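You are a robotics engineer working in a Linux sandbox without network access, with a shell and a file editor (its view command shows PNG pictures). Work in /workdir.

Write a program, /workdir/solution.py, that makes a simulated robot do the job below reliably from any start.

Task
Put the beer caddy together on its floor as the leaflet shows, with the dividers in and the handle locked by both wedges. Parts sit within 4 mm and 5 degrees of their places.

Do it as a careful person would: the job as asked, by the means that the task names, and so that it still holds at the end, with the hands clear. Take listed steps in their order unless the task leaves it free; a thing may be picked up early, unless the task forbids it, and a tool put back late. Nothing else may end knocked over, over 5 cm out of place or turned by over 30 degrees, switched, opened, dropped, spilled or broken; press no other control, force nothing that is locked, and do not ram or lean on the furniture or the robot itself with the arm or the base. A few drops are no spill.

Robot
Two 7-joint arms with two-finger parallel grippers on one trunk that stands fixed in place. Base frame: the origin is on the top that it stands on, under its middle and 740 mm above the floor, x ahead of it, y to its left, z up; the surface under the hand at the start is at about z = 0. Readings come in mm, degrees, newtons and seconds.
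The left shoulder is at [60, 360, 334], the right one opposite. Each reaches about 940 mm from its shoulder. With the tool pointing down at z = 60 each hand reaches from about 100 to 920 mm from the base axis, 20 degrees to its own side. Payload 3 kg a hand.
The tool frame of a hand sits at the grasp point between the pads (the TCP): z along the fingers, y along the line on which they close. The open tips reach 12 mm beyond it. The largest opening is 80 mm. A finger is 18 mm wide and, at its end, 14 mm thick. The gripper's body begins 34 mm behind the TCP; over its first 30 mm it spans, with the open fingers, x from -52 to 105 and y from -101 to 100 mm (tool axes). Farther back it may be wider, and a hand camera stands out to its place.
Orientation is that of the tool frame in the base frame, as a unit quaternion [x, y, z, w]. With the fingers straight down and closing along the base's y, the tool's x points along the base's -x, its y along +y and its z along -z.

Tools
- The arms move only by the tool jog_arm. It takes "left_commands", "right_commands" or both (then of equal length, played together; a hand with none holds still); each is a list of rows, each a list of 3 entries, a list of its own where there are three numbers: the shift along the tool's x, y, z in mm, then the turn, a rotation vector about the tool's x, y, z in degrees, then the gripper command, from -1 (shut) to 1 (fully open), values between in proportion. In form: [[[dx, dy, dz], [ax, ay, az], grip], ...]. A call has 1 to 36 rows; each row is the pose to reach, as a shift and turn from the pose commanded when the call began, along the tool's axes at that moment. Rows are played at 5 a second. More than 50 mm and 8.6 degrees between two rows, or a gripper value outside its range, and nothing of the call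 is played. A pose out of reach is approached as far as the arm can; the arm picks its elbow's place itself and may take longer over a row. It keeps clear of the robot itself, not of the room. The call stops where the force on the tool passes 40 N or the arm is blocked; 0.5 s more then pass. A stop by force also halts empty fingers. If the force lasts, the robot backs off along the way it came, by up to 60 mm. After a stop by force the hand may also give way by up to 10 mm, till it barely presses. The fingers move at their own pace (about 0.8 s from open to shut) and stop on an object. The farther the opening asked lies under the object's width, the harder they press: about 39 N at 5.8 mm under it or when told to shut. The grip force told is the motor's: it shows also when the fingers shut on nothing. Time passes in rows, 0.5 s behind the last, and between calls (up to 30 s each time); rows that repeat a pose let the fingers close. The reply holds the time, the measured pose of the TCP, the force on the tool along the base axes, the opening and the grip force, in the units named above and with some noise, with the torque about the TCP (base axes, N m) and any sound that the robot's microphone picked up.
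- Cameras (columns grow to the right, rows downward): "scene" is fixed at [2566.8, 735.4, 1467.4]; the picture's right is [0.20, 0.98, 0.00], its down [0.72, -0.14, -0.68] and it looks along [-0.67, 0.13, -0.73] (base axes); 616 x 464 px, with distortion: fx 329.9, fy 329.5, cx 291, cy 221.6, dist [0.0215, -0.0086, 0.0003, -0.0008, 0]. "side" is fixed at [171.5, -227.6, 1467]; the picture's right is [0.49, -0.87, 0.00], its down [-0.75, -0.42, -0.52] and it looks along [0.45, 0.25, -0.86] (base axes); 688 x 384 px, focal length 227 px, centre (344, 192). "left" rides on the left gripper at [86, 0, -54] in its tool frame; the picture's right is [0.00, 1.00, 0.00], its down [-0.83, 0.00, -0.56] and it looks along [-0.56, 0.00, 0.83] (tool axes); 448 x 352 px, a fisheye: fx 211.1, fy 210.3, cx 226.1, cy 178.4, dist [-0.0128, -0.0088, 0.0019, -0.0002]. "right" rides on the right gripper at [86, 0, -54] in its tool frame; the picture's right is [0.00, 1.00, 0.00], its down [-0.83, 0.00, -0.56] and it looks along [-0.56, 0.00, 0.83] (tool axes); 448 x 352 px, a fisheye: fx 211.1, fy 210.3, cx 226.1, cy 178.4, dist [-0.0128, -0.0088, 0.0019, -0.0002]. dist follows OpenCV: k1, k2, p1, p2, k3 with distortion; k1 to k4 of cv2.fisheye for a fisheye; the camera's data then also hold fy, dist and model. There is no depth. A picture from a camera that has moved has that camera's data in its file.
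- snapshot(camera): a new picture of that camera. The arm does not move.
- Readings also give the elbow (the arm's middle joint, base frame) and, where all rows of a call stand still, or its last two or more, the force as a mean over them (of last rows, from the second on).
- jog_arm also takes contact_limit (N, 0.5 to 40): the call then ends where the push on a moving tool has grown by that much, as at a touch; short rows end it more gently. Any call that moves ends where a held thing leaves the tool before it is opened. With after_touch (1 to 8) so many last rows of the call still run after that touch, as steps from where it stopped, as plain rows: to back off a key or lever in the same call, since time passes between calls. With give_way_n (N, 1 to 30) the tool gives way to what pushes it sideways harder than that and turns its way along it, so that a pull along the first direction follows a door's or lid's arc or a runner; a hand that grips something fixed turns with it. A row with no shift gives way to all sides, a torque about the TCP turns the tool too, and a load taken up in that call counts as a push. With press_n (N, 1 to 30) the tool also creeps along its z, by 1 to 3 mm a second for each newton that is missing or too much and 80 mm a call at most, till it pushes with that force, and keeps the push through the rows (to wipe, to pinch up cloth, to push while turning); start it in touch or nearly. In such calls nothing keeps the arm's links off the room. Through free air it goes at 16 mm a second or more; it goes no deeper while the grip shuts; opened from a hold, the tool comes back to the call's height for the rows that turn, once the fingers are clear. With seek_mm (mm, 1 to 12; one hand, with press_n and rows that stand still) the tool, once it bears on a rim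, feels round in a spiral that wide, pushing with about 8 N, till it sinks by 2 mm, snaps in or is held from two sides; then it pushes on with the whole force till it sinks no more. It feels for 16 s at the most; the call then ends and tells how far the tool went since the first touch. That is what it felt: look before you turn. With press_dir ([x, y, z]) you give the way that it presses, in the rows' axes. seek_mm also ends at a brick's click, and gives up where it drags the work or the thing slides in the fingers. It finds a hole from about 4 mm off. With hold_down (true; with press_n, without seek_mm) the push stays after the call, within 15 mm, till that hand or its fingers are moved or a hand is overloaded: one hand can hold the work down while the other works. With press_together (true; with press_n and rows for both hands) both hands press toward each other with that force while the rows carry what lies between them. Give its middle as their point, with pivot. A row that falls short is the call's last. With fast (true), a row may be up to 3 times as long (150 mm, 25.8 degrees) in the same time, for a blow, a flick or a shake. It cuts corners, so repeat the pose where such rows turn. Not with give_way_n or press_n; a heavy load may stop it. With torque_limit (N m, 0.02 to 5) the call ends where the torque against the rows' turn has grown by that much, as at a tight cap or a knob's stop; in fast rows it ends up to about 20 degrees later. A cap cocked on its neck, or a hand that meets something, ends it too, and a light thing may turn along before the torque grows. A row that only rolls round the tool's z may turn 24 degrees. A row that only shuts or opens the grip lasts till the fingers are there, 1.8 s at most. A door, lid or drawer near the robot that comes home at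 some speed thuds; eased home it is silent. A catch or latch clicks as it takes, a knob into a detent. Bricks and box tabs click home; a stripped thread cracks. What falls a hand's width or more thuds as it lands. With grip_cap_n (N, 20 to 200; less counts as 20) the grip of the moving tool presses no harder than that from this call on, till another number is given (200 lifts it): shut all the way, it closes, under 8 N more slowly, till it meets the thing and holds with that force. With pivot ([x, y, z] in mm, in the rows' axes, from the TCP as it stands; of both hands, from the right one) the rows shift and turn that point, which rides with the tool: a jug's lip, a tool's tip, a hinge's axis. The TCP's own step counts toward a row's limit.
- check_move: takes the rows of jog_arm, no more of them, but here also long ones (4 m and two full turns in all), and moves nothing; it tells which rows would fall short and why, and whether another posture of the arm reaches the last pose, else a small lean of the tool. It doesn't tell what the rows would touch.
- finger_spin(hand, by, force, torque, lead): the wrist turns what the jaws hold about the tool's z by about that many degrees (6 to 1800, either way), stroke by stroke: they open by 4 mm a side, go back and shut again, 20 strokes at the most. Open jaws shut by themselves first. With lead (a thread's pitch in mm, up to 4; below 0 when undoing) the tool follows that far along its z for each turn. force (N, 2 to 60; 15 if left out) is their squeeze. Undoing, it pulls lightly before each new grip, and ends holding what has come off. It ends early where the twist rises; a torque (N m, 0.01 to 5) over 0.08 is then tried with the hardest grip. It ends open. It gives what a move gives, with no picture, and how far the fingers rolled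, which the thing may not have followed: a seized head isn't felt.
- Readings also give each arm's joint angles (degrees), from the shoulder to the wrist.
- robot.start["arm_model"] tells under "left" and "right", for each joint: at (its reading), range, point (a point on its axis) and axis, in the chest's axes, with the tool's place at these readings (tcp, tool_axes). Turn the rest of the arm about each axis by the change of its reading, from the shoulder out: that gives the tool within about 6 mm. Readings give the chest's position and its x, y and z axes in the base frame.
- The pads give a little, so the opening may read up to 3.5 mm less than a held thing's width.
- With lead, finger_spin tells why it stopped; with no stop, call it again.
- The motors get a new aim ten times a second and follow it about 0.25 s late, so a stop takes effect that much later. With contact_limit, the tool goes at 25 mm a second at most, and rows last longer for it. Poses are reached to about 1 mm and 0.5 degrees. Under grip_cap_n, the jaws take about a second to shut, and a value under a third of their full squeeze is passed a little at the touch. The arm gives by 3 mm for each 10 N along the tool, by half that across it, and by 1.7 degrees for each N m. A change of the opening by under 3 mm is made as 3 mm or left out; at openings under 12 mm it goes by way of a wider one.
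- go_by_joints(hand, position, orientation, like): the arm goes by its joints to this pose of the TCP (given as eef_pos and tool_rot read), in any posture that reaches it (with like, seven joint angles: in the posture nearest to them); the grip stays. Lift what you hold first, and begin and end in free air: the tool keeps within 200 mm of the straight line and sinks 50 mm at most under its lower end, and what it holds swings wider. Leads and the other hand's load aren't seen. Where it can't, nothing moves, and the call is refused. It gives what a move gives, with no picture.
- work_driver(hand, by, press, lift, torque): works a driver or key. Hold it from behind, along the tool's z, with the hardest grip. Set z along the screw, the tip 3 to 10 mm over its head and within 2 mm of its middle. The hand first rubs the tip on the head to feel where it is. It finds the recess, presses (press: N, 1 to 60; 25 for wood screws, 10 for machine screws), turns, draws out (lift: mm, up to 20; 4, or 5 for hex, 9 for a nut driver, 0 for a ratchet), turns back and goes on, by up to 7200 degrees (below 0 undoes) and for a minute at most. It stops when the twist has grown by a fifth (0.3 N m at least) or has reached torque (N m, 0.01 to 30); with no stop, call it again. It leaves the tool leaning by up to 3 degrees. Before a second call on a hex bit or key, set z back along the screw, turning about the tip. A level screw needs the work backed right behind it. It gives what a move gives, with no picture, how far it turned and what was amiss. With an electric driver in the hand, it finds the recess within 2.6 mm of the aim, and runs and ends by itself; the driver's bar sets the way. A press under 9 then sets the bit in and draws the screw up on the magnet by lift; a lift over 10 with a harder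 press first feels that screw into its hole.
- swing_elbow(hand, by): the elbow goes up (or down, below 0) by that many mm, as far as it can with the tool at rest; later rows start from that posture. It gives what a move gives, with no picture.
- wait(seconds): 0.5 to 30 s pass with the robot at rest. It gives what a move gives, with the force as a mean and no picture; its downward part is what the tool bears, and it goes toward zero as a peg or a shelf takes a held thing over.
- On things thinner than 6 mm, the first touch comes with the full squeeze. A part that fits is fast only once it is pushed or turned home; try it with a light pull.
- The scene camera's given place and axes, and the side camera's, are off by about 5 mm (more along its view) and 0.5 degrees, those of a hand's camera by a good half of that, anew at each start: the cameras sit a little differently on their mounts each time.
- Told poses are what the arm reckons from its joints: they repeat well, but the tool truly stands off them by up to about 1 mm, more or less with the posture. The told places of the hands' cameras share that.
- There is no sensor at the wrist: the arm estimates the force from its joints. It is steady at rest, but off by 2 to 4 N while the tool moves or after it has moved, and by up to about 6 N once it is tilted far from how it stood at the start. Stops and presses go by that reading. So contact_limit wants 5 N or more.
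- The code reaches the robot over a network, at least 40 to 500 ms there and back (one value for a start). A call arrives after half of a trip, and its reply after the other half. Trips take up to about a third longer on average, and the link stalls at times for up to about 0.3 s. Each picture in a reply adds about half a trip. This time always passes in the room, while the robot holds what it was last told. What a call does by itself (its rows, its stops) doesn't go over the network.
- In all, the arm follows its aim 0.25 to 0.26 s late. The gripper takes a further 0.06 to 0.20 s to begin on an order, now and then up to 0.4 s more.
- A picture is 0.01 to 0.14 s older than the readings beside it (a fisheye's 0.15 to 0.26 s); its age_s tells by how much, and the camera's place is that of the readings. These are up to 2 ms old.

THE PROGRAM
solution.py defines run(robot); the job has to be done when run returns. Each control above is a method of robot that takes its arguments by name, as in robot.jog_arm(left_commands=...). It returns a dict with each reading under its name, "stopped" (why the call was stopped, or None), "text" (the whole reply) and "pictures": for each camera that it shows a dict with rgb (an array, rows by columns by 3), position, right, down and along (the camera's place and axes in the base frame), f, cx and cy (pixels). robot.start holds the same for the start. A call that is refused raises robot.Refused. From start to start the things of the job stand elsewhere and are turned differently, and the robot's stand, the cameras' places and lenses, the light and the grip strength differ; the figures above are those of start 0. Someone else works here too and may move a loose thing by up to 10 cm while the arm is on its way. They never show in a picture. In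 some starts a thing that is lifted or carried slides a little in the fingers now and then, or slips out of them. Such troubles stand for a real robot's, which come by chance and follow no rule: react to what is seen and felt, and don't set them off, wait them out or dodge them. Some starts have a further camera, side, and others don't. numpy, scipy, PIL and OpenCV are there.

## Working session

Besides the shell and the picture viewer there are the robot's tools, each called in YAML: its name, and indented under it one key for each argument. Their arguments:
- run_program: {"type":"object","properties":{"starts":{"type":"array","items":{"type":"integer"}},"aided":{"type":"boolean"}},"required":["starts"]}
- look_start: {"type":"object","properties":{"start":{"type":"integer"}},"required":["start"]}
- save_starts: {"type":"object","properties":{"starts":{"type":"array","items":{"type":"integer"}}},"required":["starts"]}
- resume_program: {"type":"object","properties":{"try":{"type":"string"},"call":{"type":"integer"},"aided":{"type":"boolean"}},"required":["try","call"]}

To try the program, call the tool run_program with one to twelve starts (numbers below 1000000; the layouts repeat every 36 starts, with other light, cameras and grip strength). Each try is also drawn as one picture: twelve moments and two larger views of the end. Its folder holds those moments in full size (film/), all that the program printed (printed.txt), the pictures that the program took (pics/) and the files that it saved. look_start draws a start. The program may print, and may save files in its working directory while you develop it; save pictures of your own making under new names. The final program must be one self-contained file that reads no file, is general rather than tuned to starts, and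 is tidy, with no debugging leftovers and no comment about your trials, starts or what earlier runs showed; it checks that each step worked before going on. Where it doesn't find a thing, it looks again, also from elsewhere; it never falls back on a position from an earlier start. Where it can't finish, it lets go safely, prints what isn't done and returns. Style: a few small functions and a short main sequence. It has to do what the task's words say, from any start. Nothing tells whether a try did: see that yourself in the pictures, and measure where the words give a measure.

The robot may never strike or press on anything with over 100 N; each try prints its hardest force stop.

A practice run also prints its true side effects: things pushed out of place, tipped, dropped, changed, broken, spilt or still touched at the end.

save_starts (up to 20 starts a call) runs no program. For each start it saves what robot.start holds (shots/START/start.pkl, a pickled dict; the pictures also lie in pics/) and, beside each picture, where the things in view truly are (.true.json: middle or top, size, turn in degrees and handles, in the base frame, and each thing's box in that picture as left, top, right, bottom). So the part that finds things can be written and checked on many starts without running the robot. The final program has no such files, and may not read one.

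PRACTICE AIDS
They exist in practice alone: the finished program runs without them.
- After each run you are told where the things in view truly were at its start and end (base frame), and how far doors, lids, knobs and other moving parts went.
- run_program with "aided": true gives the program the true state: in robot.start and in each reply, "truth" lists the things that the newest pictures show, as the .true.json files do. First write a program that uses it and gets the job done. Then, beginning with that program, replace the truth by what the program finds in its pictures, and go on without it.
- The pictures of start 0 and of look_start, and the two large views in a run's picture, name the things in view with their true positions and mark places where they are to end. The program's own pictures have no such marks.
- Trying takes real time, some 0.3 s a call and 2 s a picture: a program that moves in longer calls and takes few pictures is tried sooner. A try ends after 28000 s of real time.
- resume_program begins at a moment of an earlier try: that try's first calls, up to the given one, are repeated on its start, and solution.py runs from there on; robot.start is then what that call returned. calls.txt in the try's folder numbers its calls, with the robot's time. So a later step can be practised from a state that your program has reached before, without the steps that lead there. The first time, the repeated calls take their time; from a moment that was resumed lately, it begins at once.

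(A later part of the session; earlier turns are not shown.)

```bash
cd /workdir && ls -la . src runs && cat src/a_geometry.py
```

```text
.:
total 76
drwxr-xr-x  8 agent agent  4096 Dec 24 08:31 .
drwxr-xr-x 22 root  root   4096 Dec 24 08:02 ..
-rw-r--r--  1 agent agent  2411 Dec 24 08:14 cam.py
-rw-r--r--  1 agent agent  1651 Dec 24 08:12 lib0.py
-rw-r--r--  1 agent agent   566 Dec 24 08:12 mont.py
drwxr-xr-x  2 agent agent  4096 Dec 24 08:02 pics
drwxr-xr-x  8 agent agent  4096 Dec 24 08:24 runs
drwxr-xr-x 38 agent agent  4096 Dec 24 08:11 shots
-rw-r--r--  1 agent agent 17201 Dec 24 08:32 solution.py
drwxr-xr-x  2 agent agent  4096 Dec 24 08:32 src
drwxr-xr-x  3 agent agent  4096 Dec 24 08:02 start0
-rw-r--r--  1 agent agent   729 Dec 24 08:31 t_kin.py
drwxr-xr-x  2 agent agent  4096 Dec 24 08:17 tmp
-rw-r--r--  1 agent agent   657 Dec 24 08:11 tr.py
-rw-r--r--  1 agent agent   571 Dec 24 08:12 tr2.py

runs:
total 32
drwxr-xr-x 8 agent agent 4096 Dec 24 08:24 .
drwxr-xr-x 8 agent agent 4096 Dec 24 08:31 ..
drwxr-xr-x 3 agent agent 4096 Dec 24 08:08 002_start1
drwxr-xr-x 4 agent agent 4096 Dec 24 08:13 004_start0
drwxr-xr-x 4 agent agent 4096 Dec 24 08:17 005_start2
drwxr-xr-x 4 agent agent 4096 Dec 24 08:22 006_start2
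drwxr-xr-x 4 agent agent 4096 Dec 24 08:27 007_start2
drwxr-xr-x 4 agent agent 4096 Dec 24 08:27 007_start3

src:
total 32
drwxr-xr-x 2 agent agent 4096 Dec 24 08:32 .
drwxr-xr-x 8 agent agent 4096 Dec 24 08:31 ..
-rw-r--r-- 1 agent agent 9379 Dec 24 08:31 a_geometry.py
-rw-r--r-- 1 agent agent 4684 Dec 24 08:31 b_kinematics.py
-rw-r--r-- 1 agent agent 3138 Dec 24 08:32 x_test1.py
"""Builds the slotted beer caddy with two arms, in the order of its leaflet.

Parts are found and measured by fitting their outlines to the hand cameras' pictures.
One hand carries a part while the other one watches it go in. Units are mm and degrees.
"""
from itertools import product

import cv2
import numpy as np
from scipy.spatial.transform import Rotation


class Trouble(Exception):
    """A step did not work."""


# ---------------------------------------------------------------- poses (4 x 4 matrices)

def frame(x=0.0, y=0.0, z=0.0, rx=0.0, ry=0.0, rz=0.0):
    """A shift, then turns about z, y and x; arrays give a stack of poses."""
    values = np.stack(np.broadcast_arrays(x, y, z, rx, ry, rz), -1).astype(float)
    return rigid(Rotation.from_euler("xyz", values[..., 3:], degrees=True).as_matrix(), values[..., :3])


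def rigid(axes, place):
    pose = np.zeros(np.shape(place)[:-1] + (4, 4))
    pose[..., :3, :3], pose[..., :3, 3], pose[..., 3, 3] = axes, place, 1
    return pose


def from_step(step):
    """The pose for a shift and a rotation vector."""
    step = np.array(step, float)
    return rigid(Rotation.from_rotvec(step[..., 3:], degrees=True).as_matrix(), step[..., :3])


def to_step(start, end):
    """The shift and rotation vector from one pose to another, in the axes of the first."""
    change = inv(start) @ end
    turn = Rotation.from_matrix(change[..., :3, :3]).as_rotvec(degrees=True)
    return np.concatenate([change[..., :3, 3], turn], -1)


def apart(start, end):
    """The distance and the angle between poses."""
    step = to_step(start, end)
    return norm(step[..., :3]), norm(step[..., 3:])


def between(start, end, mm, degrees):
    """Poses on the straight way to end, at most that far from each other."""
    distance, angle = apart(start, end)
    count = int(max(1, np.ceil(distance / mm), np.ceil(angle / degrees)))
    return start @ from_step(np.arange(1, count + 1)[:, None] / count * to_step(start, end))


def inv(pose):
    return np.linalg.inv(pose)


def norm(vectors):
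    return np.linalg.norm(vectors, axis=-1)


def unit(vectors):
    return vectors / (norm(vectors)[..., None] + 1e-12)


def turned(pose, vectors):
    return vectors @ np.swapaxes(pose[..., :3, :3], -1, -2)


def placed(pose, points):
    return turned(pose, points) + pose[..., None, :3, 3]


# ---------------------------------------------------------------- shapes

class Shape:
    """A board: a counter-clockwise outline, drawn out along one axis, with holes and grooves."""
    CELL, RIM, GROOVE = 0.25, 12, 6

    def __init__(self, outline, thickness, axis=1, holes=(), grooves=()):
        self.outline, self.half = np.array(outline, float), thickness / 2
        self.holes = [np.array(hole, float)[::-1] for hole in holes]
        self.grooves = [np.array(groove, float)[::-1] for groove in grooves]
        self.axes = np.eye(3)[[k for k in range(3) if k != axis] + [axis]]
        self.low = np.r_[self.outline.min(0), -self.half] @ self.axes
        self.high = np.r_[self.outline.max(0), self.half] @ self.axes
        self.corner = self.outline.min(0) - self.RIM
        self.solid_map = self.distance_map([self.outline] + self.holes)
        self.groove_map = self.distance_map(self.grooves) if grooves else None
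        self.points, self.along, self.face, self.side, self.across = self.edge_samples()

    def distance_map(self, polygons):
        size = ((np.ptp(self.outline, axis=0) + 2 * self.RIM) / self.CELL).astype(int)
        mask = np.zeros(size[::-1], np.uint8)
        cv2.fillPoly(mask, [np.round((p - self.corner) / self.CELL).astype(np.int32) for p in polygons], 1)
        outside, inside = (cv2.distanceTransform(m, cv2.DIST_L2, 5) for m in (1 - mask, mask))
        return (outside - np.maximum(inside - 1, 0)) * self.CELL

    def distance(self, points):
        """Signed distance from the surface, below zero inside."""
        local = points @ self.axes.T
        cell = (local[..., :2] - self.corner) / self.CELL
        within = np.clip(cell, 0, np.array(self.solid_map.shape[::-1]) - 1)
        column, row = np.moveaxis(np.round(within).astype(int), -1, 0)
        flat = self.solid_map[row, column] + norm(cell - within) * self.CELL
        deep = np.abs(local[..., 2]) - self.half
        distance = np.where((flat > 0) & (deep > 0), np.hypot(flat, deep), np.maximum(flat, deep))
        if self.groove_map is None:
            return distance
        return np.maximum(distance, np.minimum(-self.groove_map[row, column], local[..., 2] - self.half + self.GROOVE))

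    def edge_samples(self):
        """Points on the convex edges: direction, both faces' normals and the way across the narrow face."""
        rings = [(p, (1, -1), 2 * self.half) for p in [self.outline] + self.holes]
        rings += [(p, (1,), self.GROOVE) for p in self.grooves]
        up, rows = np.array([0, 0, 1.0]), []
        for polygon, signs, depth in rings:
            corners = np.c_[polygon, np.zeros(len(polygon))]
            for before, a, b in zip(np.roll(corners, 1, 0), corners, np.roll(corners, -1, 0)):
                along, last = unit(b - a), unit(a - before)
                out, count = np.cross(along, up), int(round(norm(b - a) ** 0.8 / 2.2 - 0.6))
                for k, sign in product(range(count), signs):
                    point = a + (b - a) * (k + 0.75) / (count + 0.5) + sign * self.half * up
                    rows.append((point, along, sign * up, out, -sign * depth * up))
                if np.cross(last, along)[2] > 0.6 and depth > 7:
                    rows += [(a + k * self.half * up, up, np.cross(last, up), out, 0 * up) for k in (-0.4, 0.4)]
        rows = np.array(rows) @ self.axes
        real = self.distance(rows[:, 0] - 0.7 * (rows[:, 2] + rows[:, 3])) < 0
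        return rows[real].transpose(1, 0, 2)


def box(u0, u1, v0, v1, bevel=0.0):
    if not bevel:
        return [(u0, v0), (u1, v0), (u1, v1), (u0, v1)]
    return [(u0, v0 + bevel), (u0 + bevel, v0), (u1 - bevel, v0), (u1, v0 + bevel),
            (u1, v1 - bevel), (u1 - bevel, v1), (u0 + bevel, v1), (u0, v1 - bevel)]


def mirrored(half):
    """A whole outline from its right half, listed from the bottom up."""
    return list(half) + [(-u, v) for u, v in half[::-1]]


FLOOR = Shape(box(-128, 128, -83, 83), 18, axis=2, grooves=[box(-97.9, 97.9, -2.9, 2.9)],
              holes=[box(u - 6.4, u + 6.4, v - 15.4, v + 15.4) for u in (-108, 108) for v in (-36, 36)])
PANEL = Shape([(-83, -125), (-51, -125), (-51, -140), (-49, -142), (-23, -142), (-21, -140), (-21, -125),
               (21, -125), (21, -140), (23, -142), (49, -142), (51, -140), (51, -125), (83, -125),
               (83, -12), (79, 20), (66, 68), (42, 116), (30, 129), (10, 141), (2, 142), (-7, 141), (-25, 130),
               (-30, 122), (-33, 104), (-32, 97), (-26, 87), (-14, 77), (5, 72), (9, 67), (12, 55), (11, 46),
               (-8, 26), (-40, 11), (-79, -3), (-83, -7)], 12,
              holes=[box(-10.5, 10.5, 99.5, 118.5)], grooves=[box(u - 5, u + 5, -150, 150) for u in (-71, 71)])
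SLAT = Shape(mirrored([(77, -14), (84, -19), (105, -19), (107.5, -16.5),
                       (107.5, 16.5), (105, 19), (84, 19), (77, 14)]), 9)
LONG = Shape(mirrored([(95.5, -48), (97.5, -46), (97.5, 46), (95.5, 48), (38.5, 48), (36.9, 46), (36.9, 3),
                       (31.1, 3), (31.1, 46), (29.5, 48)]), 5)
SHORT = Shape(mirrored([(2.9, 0), (2.9, -43), (4.5, -45), (64, -45), (66, -43), (66, 43), (64, 45)]), 5)
HANDLE = Shape(box(-141, 141, -10, 10, 3), 18, axis=2, holes=[box(u - 8.2, u + 8.2, -4.5, 4.5) for u in (-121.5, 121.5)])
WEDGE = Shape([(-10.5, -31), (-9.5, -32), (-3, -32), (2.5, -4), (10.5, -4), (10.5, 28), (6.5, 32), (-7.5, 32),
               (-10.5, 29)], 8)
LEAFLET = Shape([(-96.5, -132.5), (96.5, -132.5), (-53, 132.5)], 420, axis=0)

FINGER = Shape([(0, -8), (10, -22), (10, -36), (27, -36), (27, -20), (15, 0), (14, 12), (0, 12)], 20, axis=0)
PALM = Shape([(-31, -108), (31, -108), (26, -70), (21, -40), (17, -34), (-17, -34), (-21, -40), (-26, -70)], 204)
BLOCK = Shape(box(-53, -20, -84, -42), 38)
CAMERA = Shape([(30, -98), (92, -85), (111, -67), (98, -48), (79, -58), (76, -70), (30, -88)], 26)


class Body:
    """A shape at a pose in the base frame."""

    def __init__(self, shape, pose):
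        self.shape, self.pose = shape, pose

    @property
    def place(self):
        return self.pose[:3, 3]

    def distance(self, points):
        return self.shape.distance((points - self.place) @ self.pose[:3, :3])

    def hides(self, eye, points, margin):
        """Which of the points cannot be seen from the eye because of this body."""
        start = (points - self.place) @ self.pose[:3, :3]
        way = (eye - points) @ self.pose[:3, :3] + 1e-9
        a, b = (self.shape.low - margin - start) / way, (self.shape.high + margin - start) / way
        enter, leave = np.minimum(a, b).max(1).clip(0), np.maximum(a, b).min(1).clip(None, 1)
        hidden = enter < leave
        steps = np.linspace(enter[hidden], leave[hidden], 22)[1:-1, :, None]
        hidden[hidden] = (self.shape.distance(start[hidden] + steps * way[hidden]) < margin).any(0)
        return hidden


def hand_bodies(tool, opening):
    fingers = [Body(FINGER, tool @ frame(rz=turn) @ frame(y=opening / 2)) for turn in (0, 180)]
    return fingers + [Body(shape, tool) for shape in (PALM, BLOCK, CAMERA)]
```

```bash
cd /workdir && cat src/b_kinematics.py src/x_test1.py && cat cam.py tr.py mont.py
```

```text
# ---------------------------------------------------------------- kinematics

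class Chain:
    """One arm's joints, from the model that the robot tells."""

    def __init__(self, start, side):
        model = start["arm_model"][side]
        chest = rigid(np.array(start["chest axes"]).T, start["chest position"])
        self.at = np.array(model["at"])
        self.low, self.high = np.array(model["range"]).T
        self.points = placed(chest, np.array(model["point"]))
        self.axes = unit(turned(chest, np.array(model["axis"])))
        axes = Rotation.from_matrix(np.array(model["tool_axes"]).T).as_matrix()
        self.tool = chest @ rigid(axes, model["tcp"])
        self.shoulder = self.points[0]
        self.low[3] = STRETCHED

    def forward(self, joints):
        """Tool poses, joint points and joint axes for rows of joint angles."""
        pose, points, axes = np.tile(np.eye(4), (len(joints), 1, 1)), [], []
        for point, axis, change in zip(self.points, self.axes, (joints - self.at).T):
            points.append(pose[:, :3, :3] @ point + pose[:, :3, 3])
            axes.append(pose[:, :3, :3] @ axis)
            turn = Rotation.from_rotvec(change[:, None] * axis, degrees=True).as_matrix()
            pose = pose @ rigid(turn, point - turn @ point)
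        return pose @ self.tool, np.stack(points, 1), np.stack(axes, 1)

    def solve(self, tools, seeds, spare=5):
        """Joint angles near the seeds that give the tool poses, and where that worked."""
        joints = np.array(np.broadcast_to(seeds, (len(tools), 7)), float)
        open_rows = np.arange(len(tools))
        for _ in range(40):
            tool, points, axes = self.forward(joints[open_rows])
            turn = Rotation.from_matrix(tools[open_rows, :3, :3] @ tool[:, :3, :3].transpose(0, 2, 1)).as_rotvec()
            error = np.c_[(tools[open_rows, :3, 3] - tool[:, :3, 3]) / 300, turn]
            rates = np.concatenate([np.cross(axes, tool[:, None, :3, 3] - points) / 300, axes], 2)
            rates *= np.where(self.spare(joints[open_rows]) > spare + 0.01, 1, 0.2)[..., None]
            gain = np.linalg.solve(rates.transpose(0, 2, 1) @ rates + 5e-4 * np.eye(6), error[..., None])
            step = np.degrees(rates @ gain)[..., 0]
            step *= np.minimum(1, 25 / (np.abs(step).max(1, keepdims=True) + 1e-9))
            joints[open_rows] = np.clip(joints[open_rows] + step, self.low + spare, self.high - spare)
            open_rows = open_rows[norm(error) > 1e-3]
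            if not len(open_rows):
                break
        return joints, ~np.isin(np.arange(len(tools)), open_rows)

    def spare(self, joints):
        return np.minimum(joints - self.low, self.high - joints)

    def postures(self, tools, swings=(0,)):
        """Elbow-up postures for the tool poses: the poses' numbers and the joint angles."""
        wrist = tools[:, :3, 3] - 207 * tools[:, :3, 2] - self.shoulder
        heading = np.degrees(np.arctan2(wrist[:, 1], wrist[:, 0]))
        sign = np.sign(self.axes[0, 2])
        index, swing, roll = np.array(list(product(range(len(tools)), swings, (-140, 40)))).T
        seeds = np.tile([0.0, 15, 0, 100, 0, 70, 0], (len(index), 1))
        seeds[:, 0], seeds[:, 2], seeds[:, 6] = sign * (heading[index] + swing), -sign * swing, roll
        joints, solved = self.solve(tools[index], seeds)
        return index[solved], joints[solved]

    def strain(self, joints):
        """How awkward postures are: near the joints' ends or with a twisted arm."""
        return (np.clip(1 - self.spare(joints) / 30, 0, 1) ** 2).sum(1) + ((joints[:, [2, 4]] / 120) ** 2).sum(1)

    def balls(self, joints):
        """Centres and radii of balls that cover the arm from the shoulder to the hand."""
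        tool, points, axes = self.forward(joints)
        elbow, wrist, bulge = points[:, 3], points[:, 5], axes[:, 5]
        back = axes[:, 4] * np.sign(((elbow - wrist) * axes[:, 4]).sum(1, keepdims=True))
        balls = [(wrist + a * back + b * bulge, r) for a, b, r in FOREARM]
        balls += [(elbow + b * axes[:, 3], 62) for b in (-45, 45)]
        balls += [(self.shoulder + k * (points[:, 2] - self.shoulder), 68) for k in (0, 0.3, 0.6, 0.9)]
        balls += [(placed(tool, np.array([centre]))[:, 0], r) for *centre, r in FLANGE]
        return np.stack([centre for centre, _ in balls], 1), np.array([r for _, r in balls])


STRETCHED = 30
FOREARM = [(0, -14, 52), (0, 20, 52), (0, 52, 53), (0, 80, 53), (45, 70, 52), (90, 58, 52), (140, 40, 54),
           (190, 15, 56), (250, 0, 58), (320, 0, 58), (384, 0, 58)]
FLANGE = [(0, 0, -h, 46) for h in (128, 155, 185, 215, 250)] + [(-42, -42, -127, 26), (-55, -55, -124, 20)]

import pickle,time
np.set_printoptions(suppress=True,precision=1,linewidth=170)
MOUNT = frame(86, 0, -54, ry=-34.2) @ frame(rz=90)
class Arm:
    def __init__(s,robot,side):
        s.robot,s.side=robot,side; s.chain=Chain(robot.start,side); s.grip=1.; s.read(robot.start); s.aim=s.tool
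    def read(s,r):
        s.r=r; s.tool=rigid(Rotation.from_quat(r[s.side+'_tool_rot']).as_matrix(),r[s.side+'_eef_pos']); s.q=np.array(r[s.side+'_joint angles']); return r
    def play(s,poses,**kw):
        for k in range(0,len(poses),20):
            ch=poses[k:k+20]
            st=to_step(s.aim,np.array(ch))
            r=s.read(s.robot.jog_arm(**{s.side+'_commands':[[list(a[:3]),list(a[3:]),s.grip] for a in st]},**kw))
            s.aim=ch[-1]
            if r['stopped']: print(r['stopped']); s.aim=s.tool; return
    def travel(s,T,mode):
        _,q=s.chain.postures(T[None]); q=q[np.argmin(s.chain.strain(q))]
        t0=s.r['clock'];dq=np.abs(q-s.q).max()
        if mode=='jog':
            P=s.chain.forward(np.linspace(s.q,q,200))[0]; rows=[s.aim]
            for p in P[1:]:
                d,a=apart(rows[-1],p)
                if d>40 or a>6.8: rows.append(p)
            s.play(rows[1:]+list(between(rows[-1],T,45,8))+[T])
        else:
            try:
                r=s.read(s.robot.go_by_joints(hand=s.side,position=list(T[:3,3]),orientation=list(Rotation.from_matrix(T[:3,:3]).as_quat()),like=list(q))); s.aim=T
                print([l for l in r['text'].split('\n') if not l.startswith(('left_','right_','chest','clock'))])
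            except s.robot.Refused as e: print('refused',e); return s.travel(T,'jog')
        print(s.side,mode,'t',round(s.r['clock']-t0,1),'dq',dq.round(),'plan',q,'got',s.q,'err',to_step(T,s.tool))
    def snap(s):
        return dict(side=s.side,pic=s.robot.snapshot(camera=s.side)['pictures'][s.side],tool=s.tool,q=s.q)
def eye(target,dist,az,steep,spin=0):
    return frame(*target,rz=az,rx=180)@frame(ry=-steep)@frame(z=-dist,rz=90+spin)@inv(MOUNT)
def run(robot):
    L=Arm(robot,'left');R=Arm(robot,'right')
    F=np.array([t['centre'] for t in robot.start['truth'] if t['name']=='caddy floor'][0])
    for A in (L,R): A.play(list(between(A.aim,frame(z=450-A.aim[2,3])@A.aim,45,8)))
    out=[L.snap(),R.snap()]
    R.travel(frame(400,-400,480,rz=180,rx=180),'j')
    for off,d,az,st in [((150,40,0),330,110,35),((0,0,0),230,170,35),((0,0,0),220,90,45),((-40,0,0),230,10,30),((-260,40,20),270,20,30),((-250,0,50),330,90,30)]:
        L.travel(eye(F+off,d,az,st),'jog'); out.append(L.snap())
    L.travel(frame(450,300,400,rz=90,rx=180),'jog')
    R.travel(frame(560,F[1]+30,450,rz=180,rx=180),'j')
    for off,d,az,st in [((0,0,0),220,180,30),((270,30,30),260,180,35),((230,-60,50),380,140,30),((0,0,0),250,100,20),((0,30,0),280,270,15),((-230,-40,50),380,370,25)]:
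        R.travel(eye(F+off,d,az,st),'j'); out.append(R.snap())
    pickle.dump(dict(views=out,truth=robot.start['truth']),open('survey.pkl','wb'))
    L.play(list(between(L.aim,frame(x=500)@L.aim,45,8))); print(L.r['text'][-500:],L.tool[:3,3])
    L.play(list(between(L.aim,frame(x=-200)@L.aim,45,8))); print(L.tool[:3,3])
import numpy as np, cv2, pickle, json
def axes(pic): return np.array([pic['right'],pic['down'],pic['along']],float)
def project(pic,P):
    c=(np.asarray(P,float)-pic['position'])@axes(pic).T
    r=np.hypot(c[...,0],c[...,1])+1e-9; t=np.arctan2(r,c[...,2]); k=pic['dist']; t2=t*t
    td=t*(1+t2*(k[0]+t2*(k[1]+t2*(k[2]+t2*k[3]))))
    td=np.where(t>1.4,5,td)
    return np.stack([pic['cx']+pic['f']*td*c[...,0]/r,pic['cy']+pic['fy']*td*c[...,1]/r],-1)
def ray(pic,uv):
    uv=np.asarray(uv,float)
    x=(uv[...,0]-pic['cx'])/pic['f'];y=(uv[...,1]-pic['cy'])/pic['fy'];td=np.hypot(x,y)+1e-12;t=td.copy();k=pic['dist']
    for _ in range(10):
        t2=t*t;t=td/(1+t2*(k[0]+t2*(k[1]+t2*(k[2]+t2*k[3]))))
    c=np.stack([np.sin(t)*x/td,np.sin(t)*y/td,np.cos(t)],-1)
    return c@axes(pic)
def rect(pic,o,u,v,ur,vr,s=4,grid=10):
    """picture on the plane o+a*u+b*v; a to the right, b upward"""
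    a=np.arange(ur[0],ur[1],1/s);b=np.arange(vr[1],vr[0],-1/s)
    P=np.array(o,float)+a[None,:,None]*np.array(u,float)+b[:,None,None]*np.array(v,float)
    uv=project(pic,P).astype(np.float32)
    im=cv2.remap(np.ascontiguousarray(pic['rgb'][...,::-1]),uv[...,0],uv[...,1],cv2.INTER_CUBIC)
    if grid:
        ov=im.copy()
        for g in range(int(np.ceil(ur[0]/grid))*grid,int(ur[1]),grid):
            x=int(round((g-ur[0])*s));cv2.line(ov,(x,0),(x,im.shape[0]),(255,255,0),1)
        for g in range(int(np.ceil(vr[0]/grid))*grid,int(vr[1]),grid):
            y=int(round((vr[1]-g)*s));cv2.line(ov,(0,y),(im.shape[1],y),(255,255,0),1)
        im=cv2.addWeighted(ov,.25,im,.75,0)
        st=grid if grid*s>=36 else 2*grid
        for g in range(int(np.ceil(ur[0]/st))*st,int(ur[1]),st):
            cv2.putText(im,str(g),(int((g-ur[0])*s)-8,12),0,.38,(0,255,255),1)
        for g in range(int(np.ceil(vr[0]/st))*st,int(vr[1]),st):
            cv2.putText(im,str(g),(0,int((vr[1]-g)*s)+4),0,.38,(0,255,255),1)
    return im
def load(f):
    if f.endswith('.png'):
        p=json.load(open(f[:-4]+'.json')); p={k:np.array(v) if isinstance(v,list) else v for k,v in p.items()}
        p['rgb']=cv2.imread(f)[...,::-1].copy(); return p
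    r=pickle.load(open(f,'rb')); return list(r['pictures'].values())[0]
def tri(pics,uvs):
    A=np.zeros((3,3));b=np.zeros(3)
    for p,uv in zip(pics,uvs):
        d=ray(p,uv);d/=np.linalg.norm(d);M=np.eye(3)-np.outer(d,d);A+=M;b+=M@p['position']
    return np.linalg.solve(A,b)
import json,glob,pickle
def truth(s):
    T={}
    for f in glob.glob(f'shots/{s}/pics/*.true.json'):
        for t in json.load(open(f))['things']:
            T[(t['name'],tuple(t['centre']))]=t
    return [T[k] for k in sorted(T)]
if __name__=='__main__':
  import sys
  for s in map(int,sys.argv[1:]):
    d=pickle.load(open(f'shots/{s}/start.pkl','rb'))
    print('==',s,d['left_eef_pos'],d['right_eef_pos'],d['chest position'],list(d['pictures']))
    for t in truth(s): print('  ',t['name'],t['centre'],t['size'],t['yaw'],t['tilt'],t['foot_top_z'],{k:v for k,v in t.items() if k not in('name','centre','size','yaw','tilt','foot_top_z','box')} or '')
import sys,cv2,numpy as np
def mont(files,out,scale=2,cols=2):
    ims=[cv2.resize(cv2.imread(f) if isinstance(f,str) else f,None,fx=scale,fy=scale,interpolation=cv2.INTER_CUBIC) for f in files]
    h=max(i.shape[0] for i in ims);w=max(i.shape[1] for i in ims)
    rows=(len(ims)+cols-1)//cols
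    M=np.zeros((rows*h,min(cols,len(ims))*w,3),np.uint8)
    for k,i in enumerate(ims): M[k//cols*h:k//cols*h+i.shape[0],k%cols*w:k%cols*w+i.shape[1]]=i
    cv2.imwrite(out,M)
if __name__=='__main__':
    mont(sys.argv[4:],sys.argv[1],float(sys.argv[2]),int(sys.argv[3]))
```

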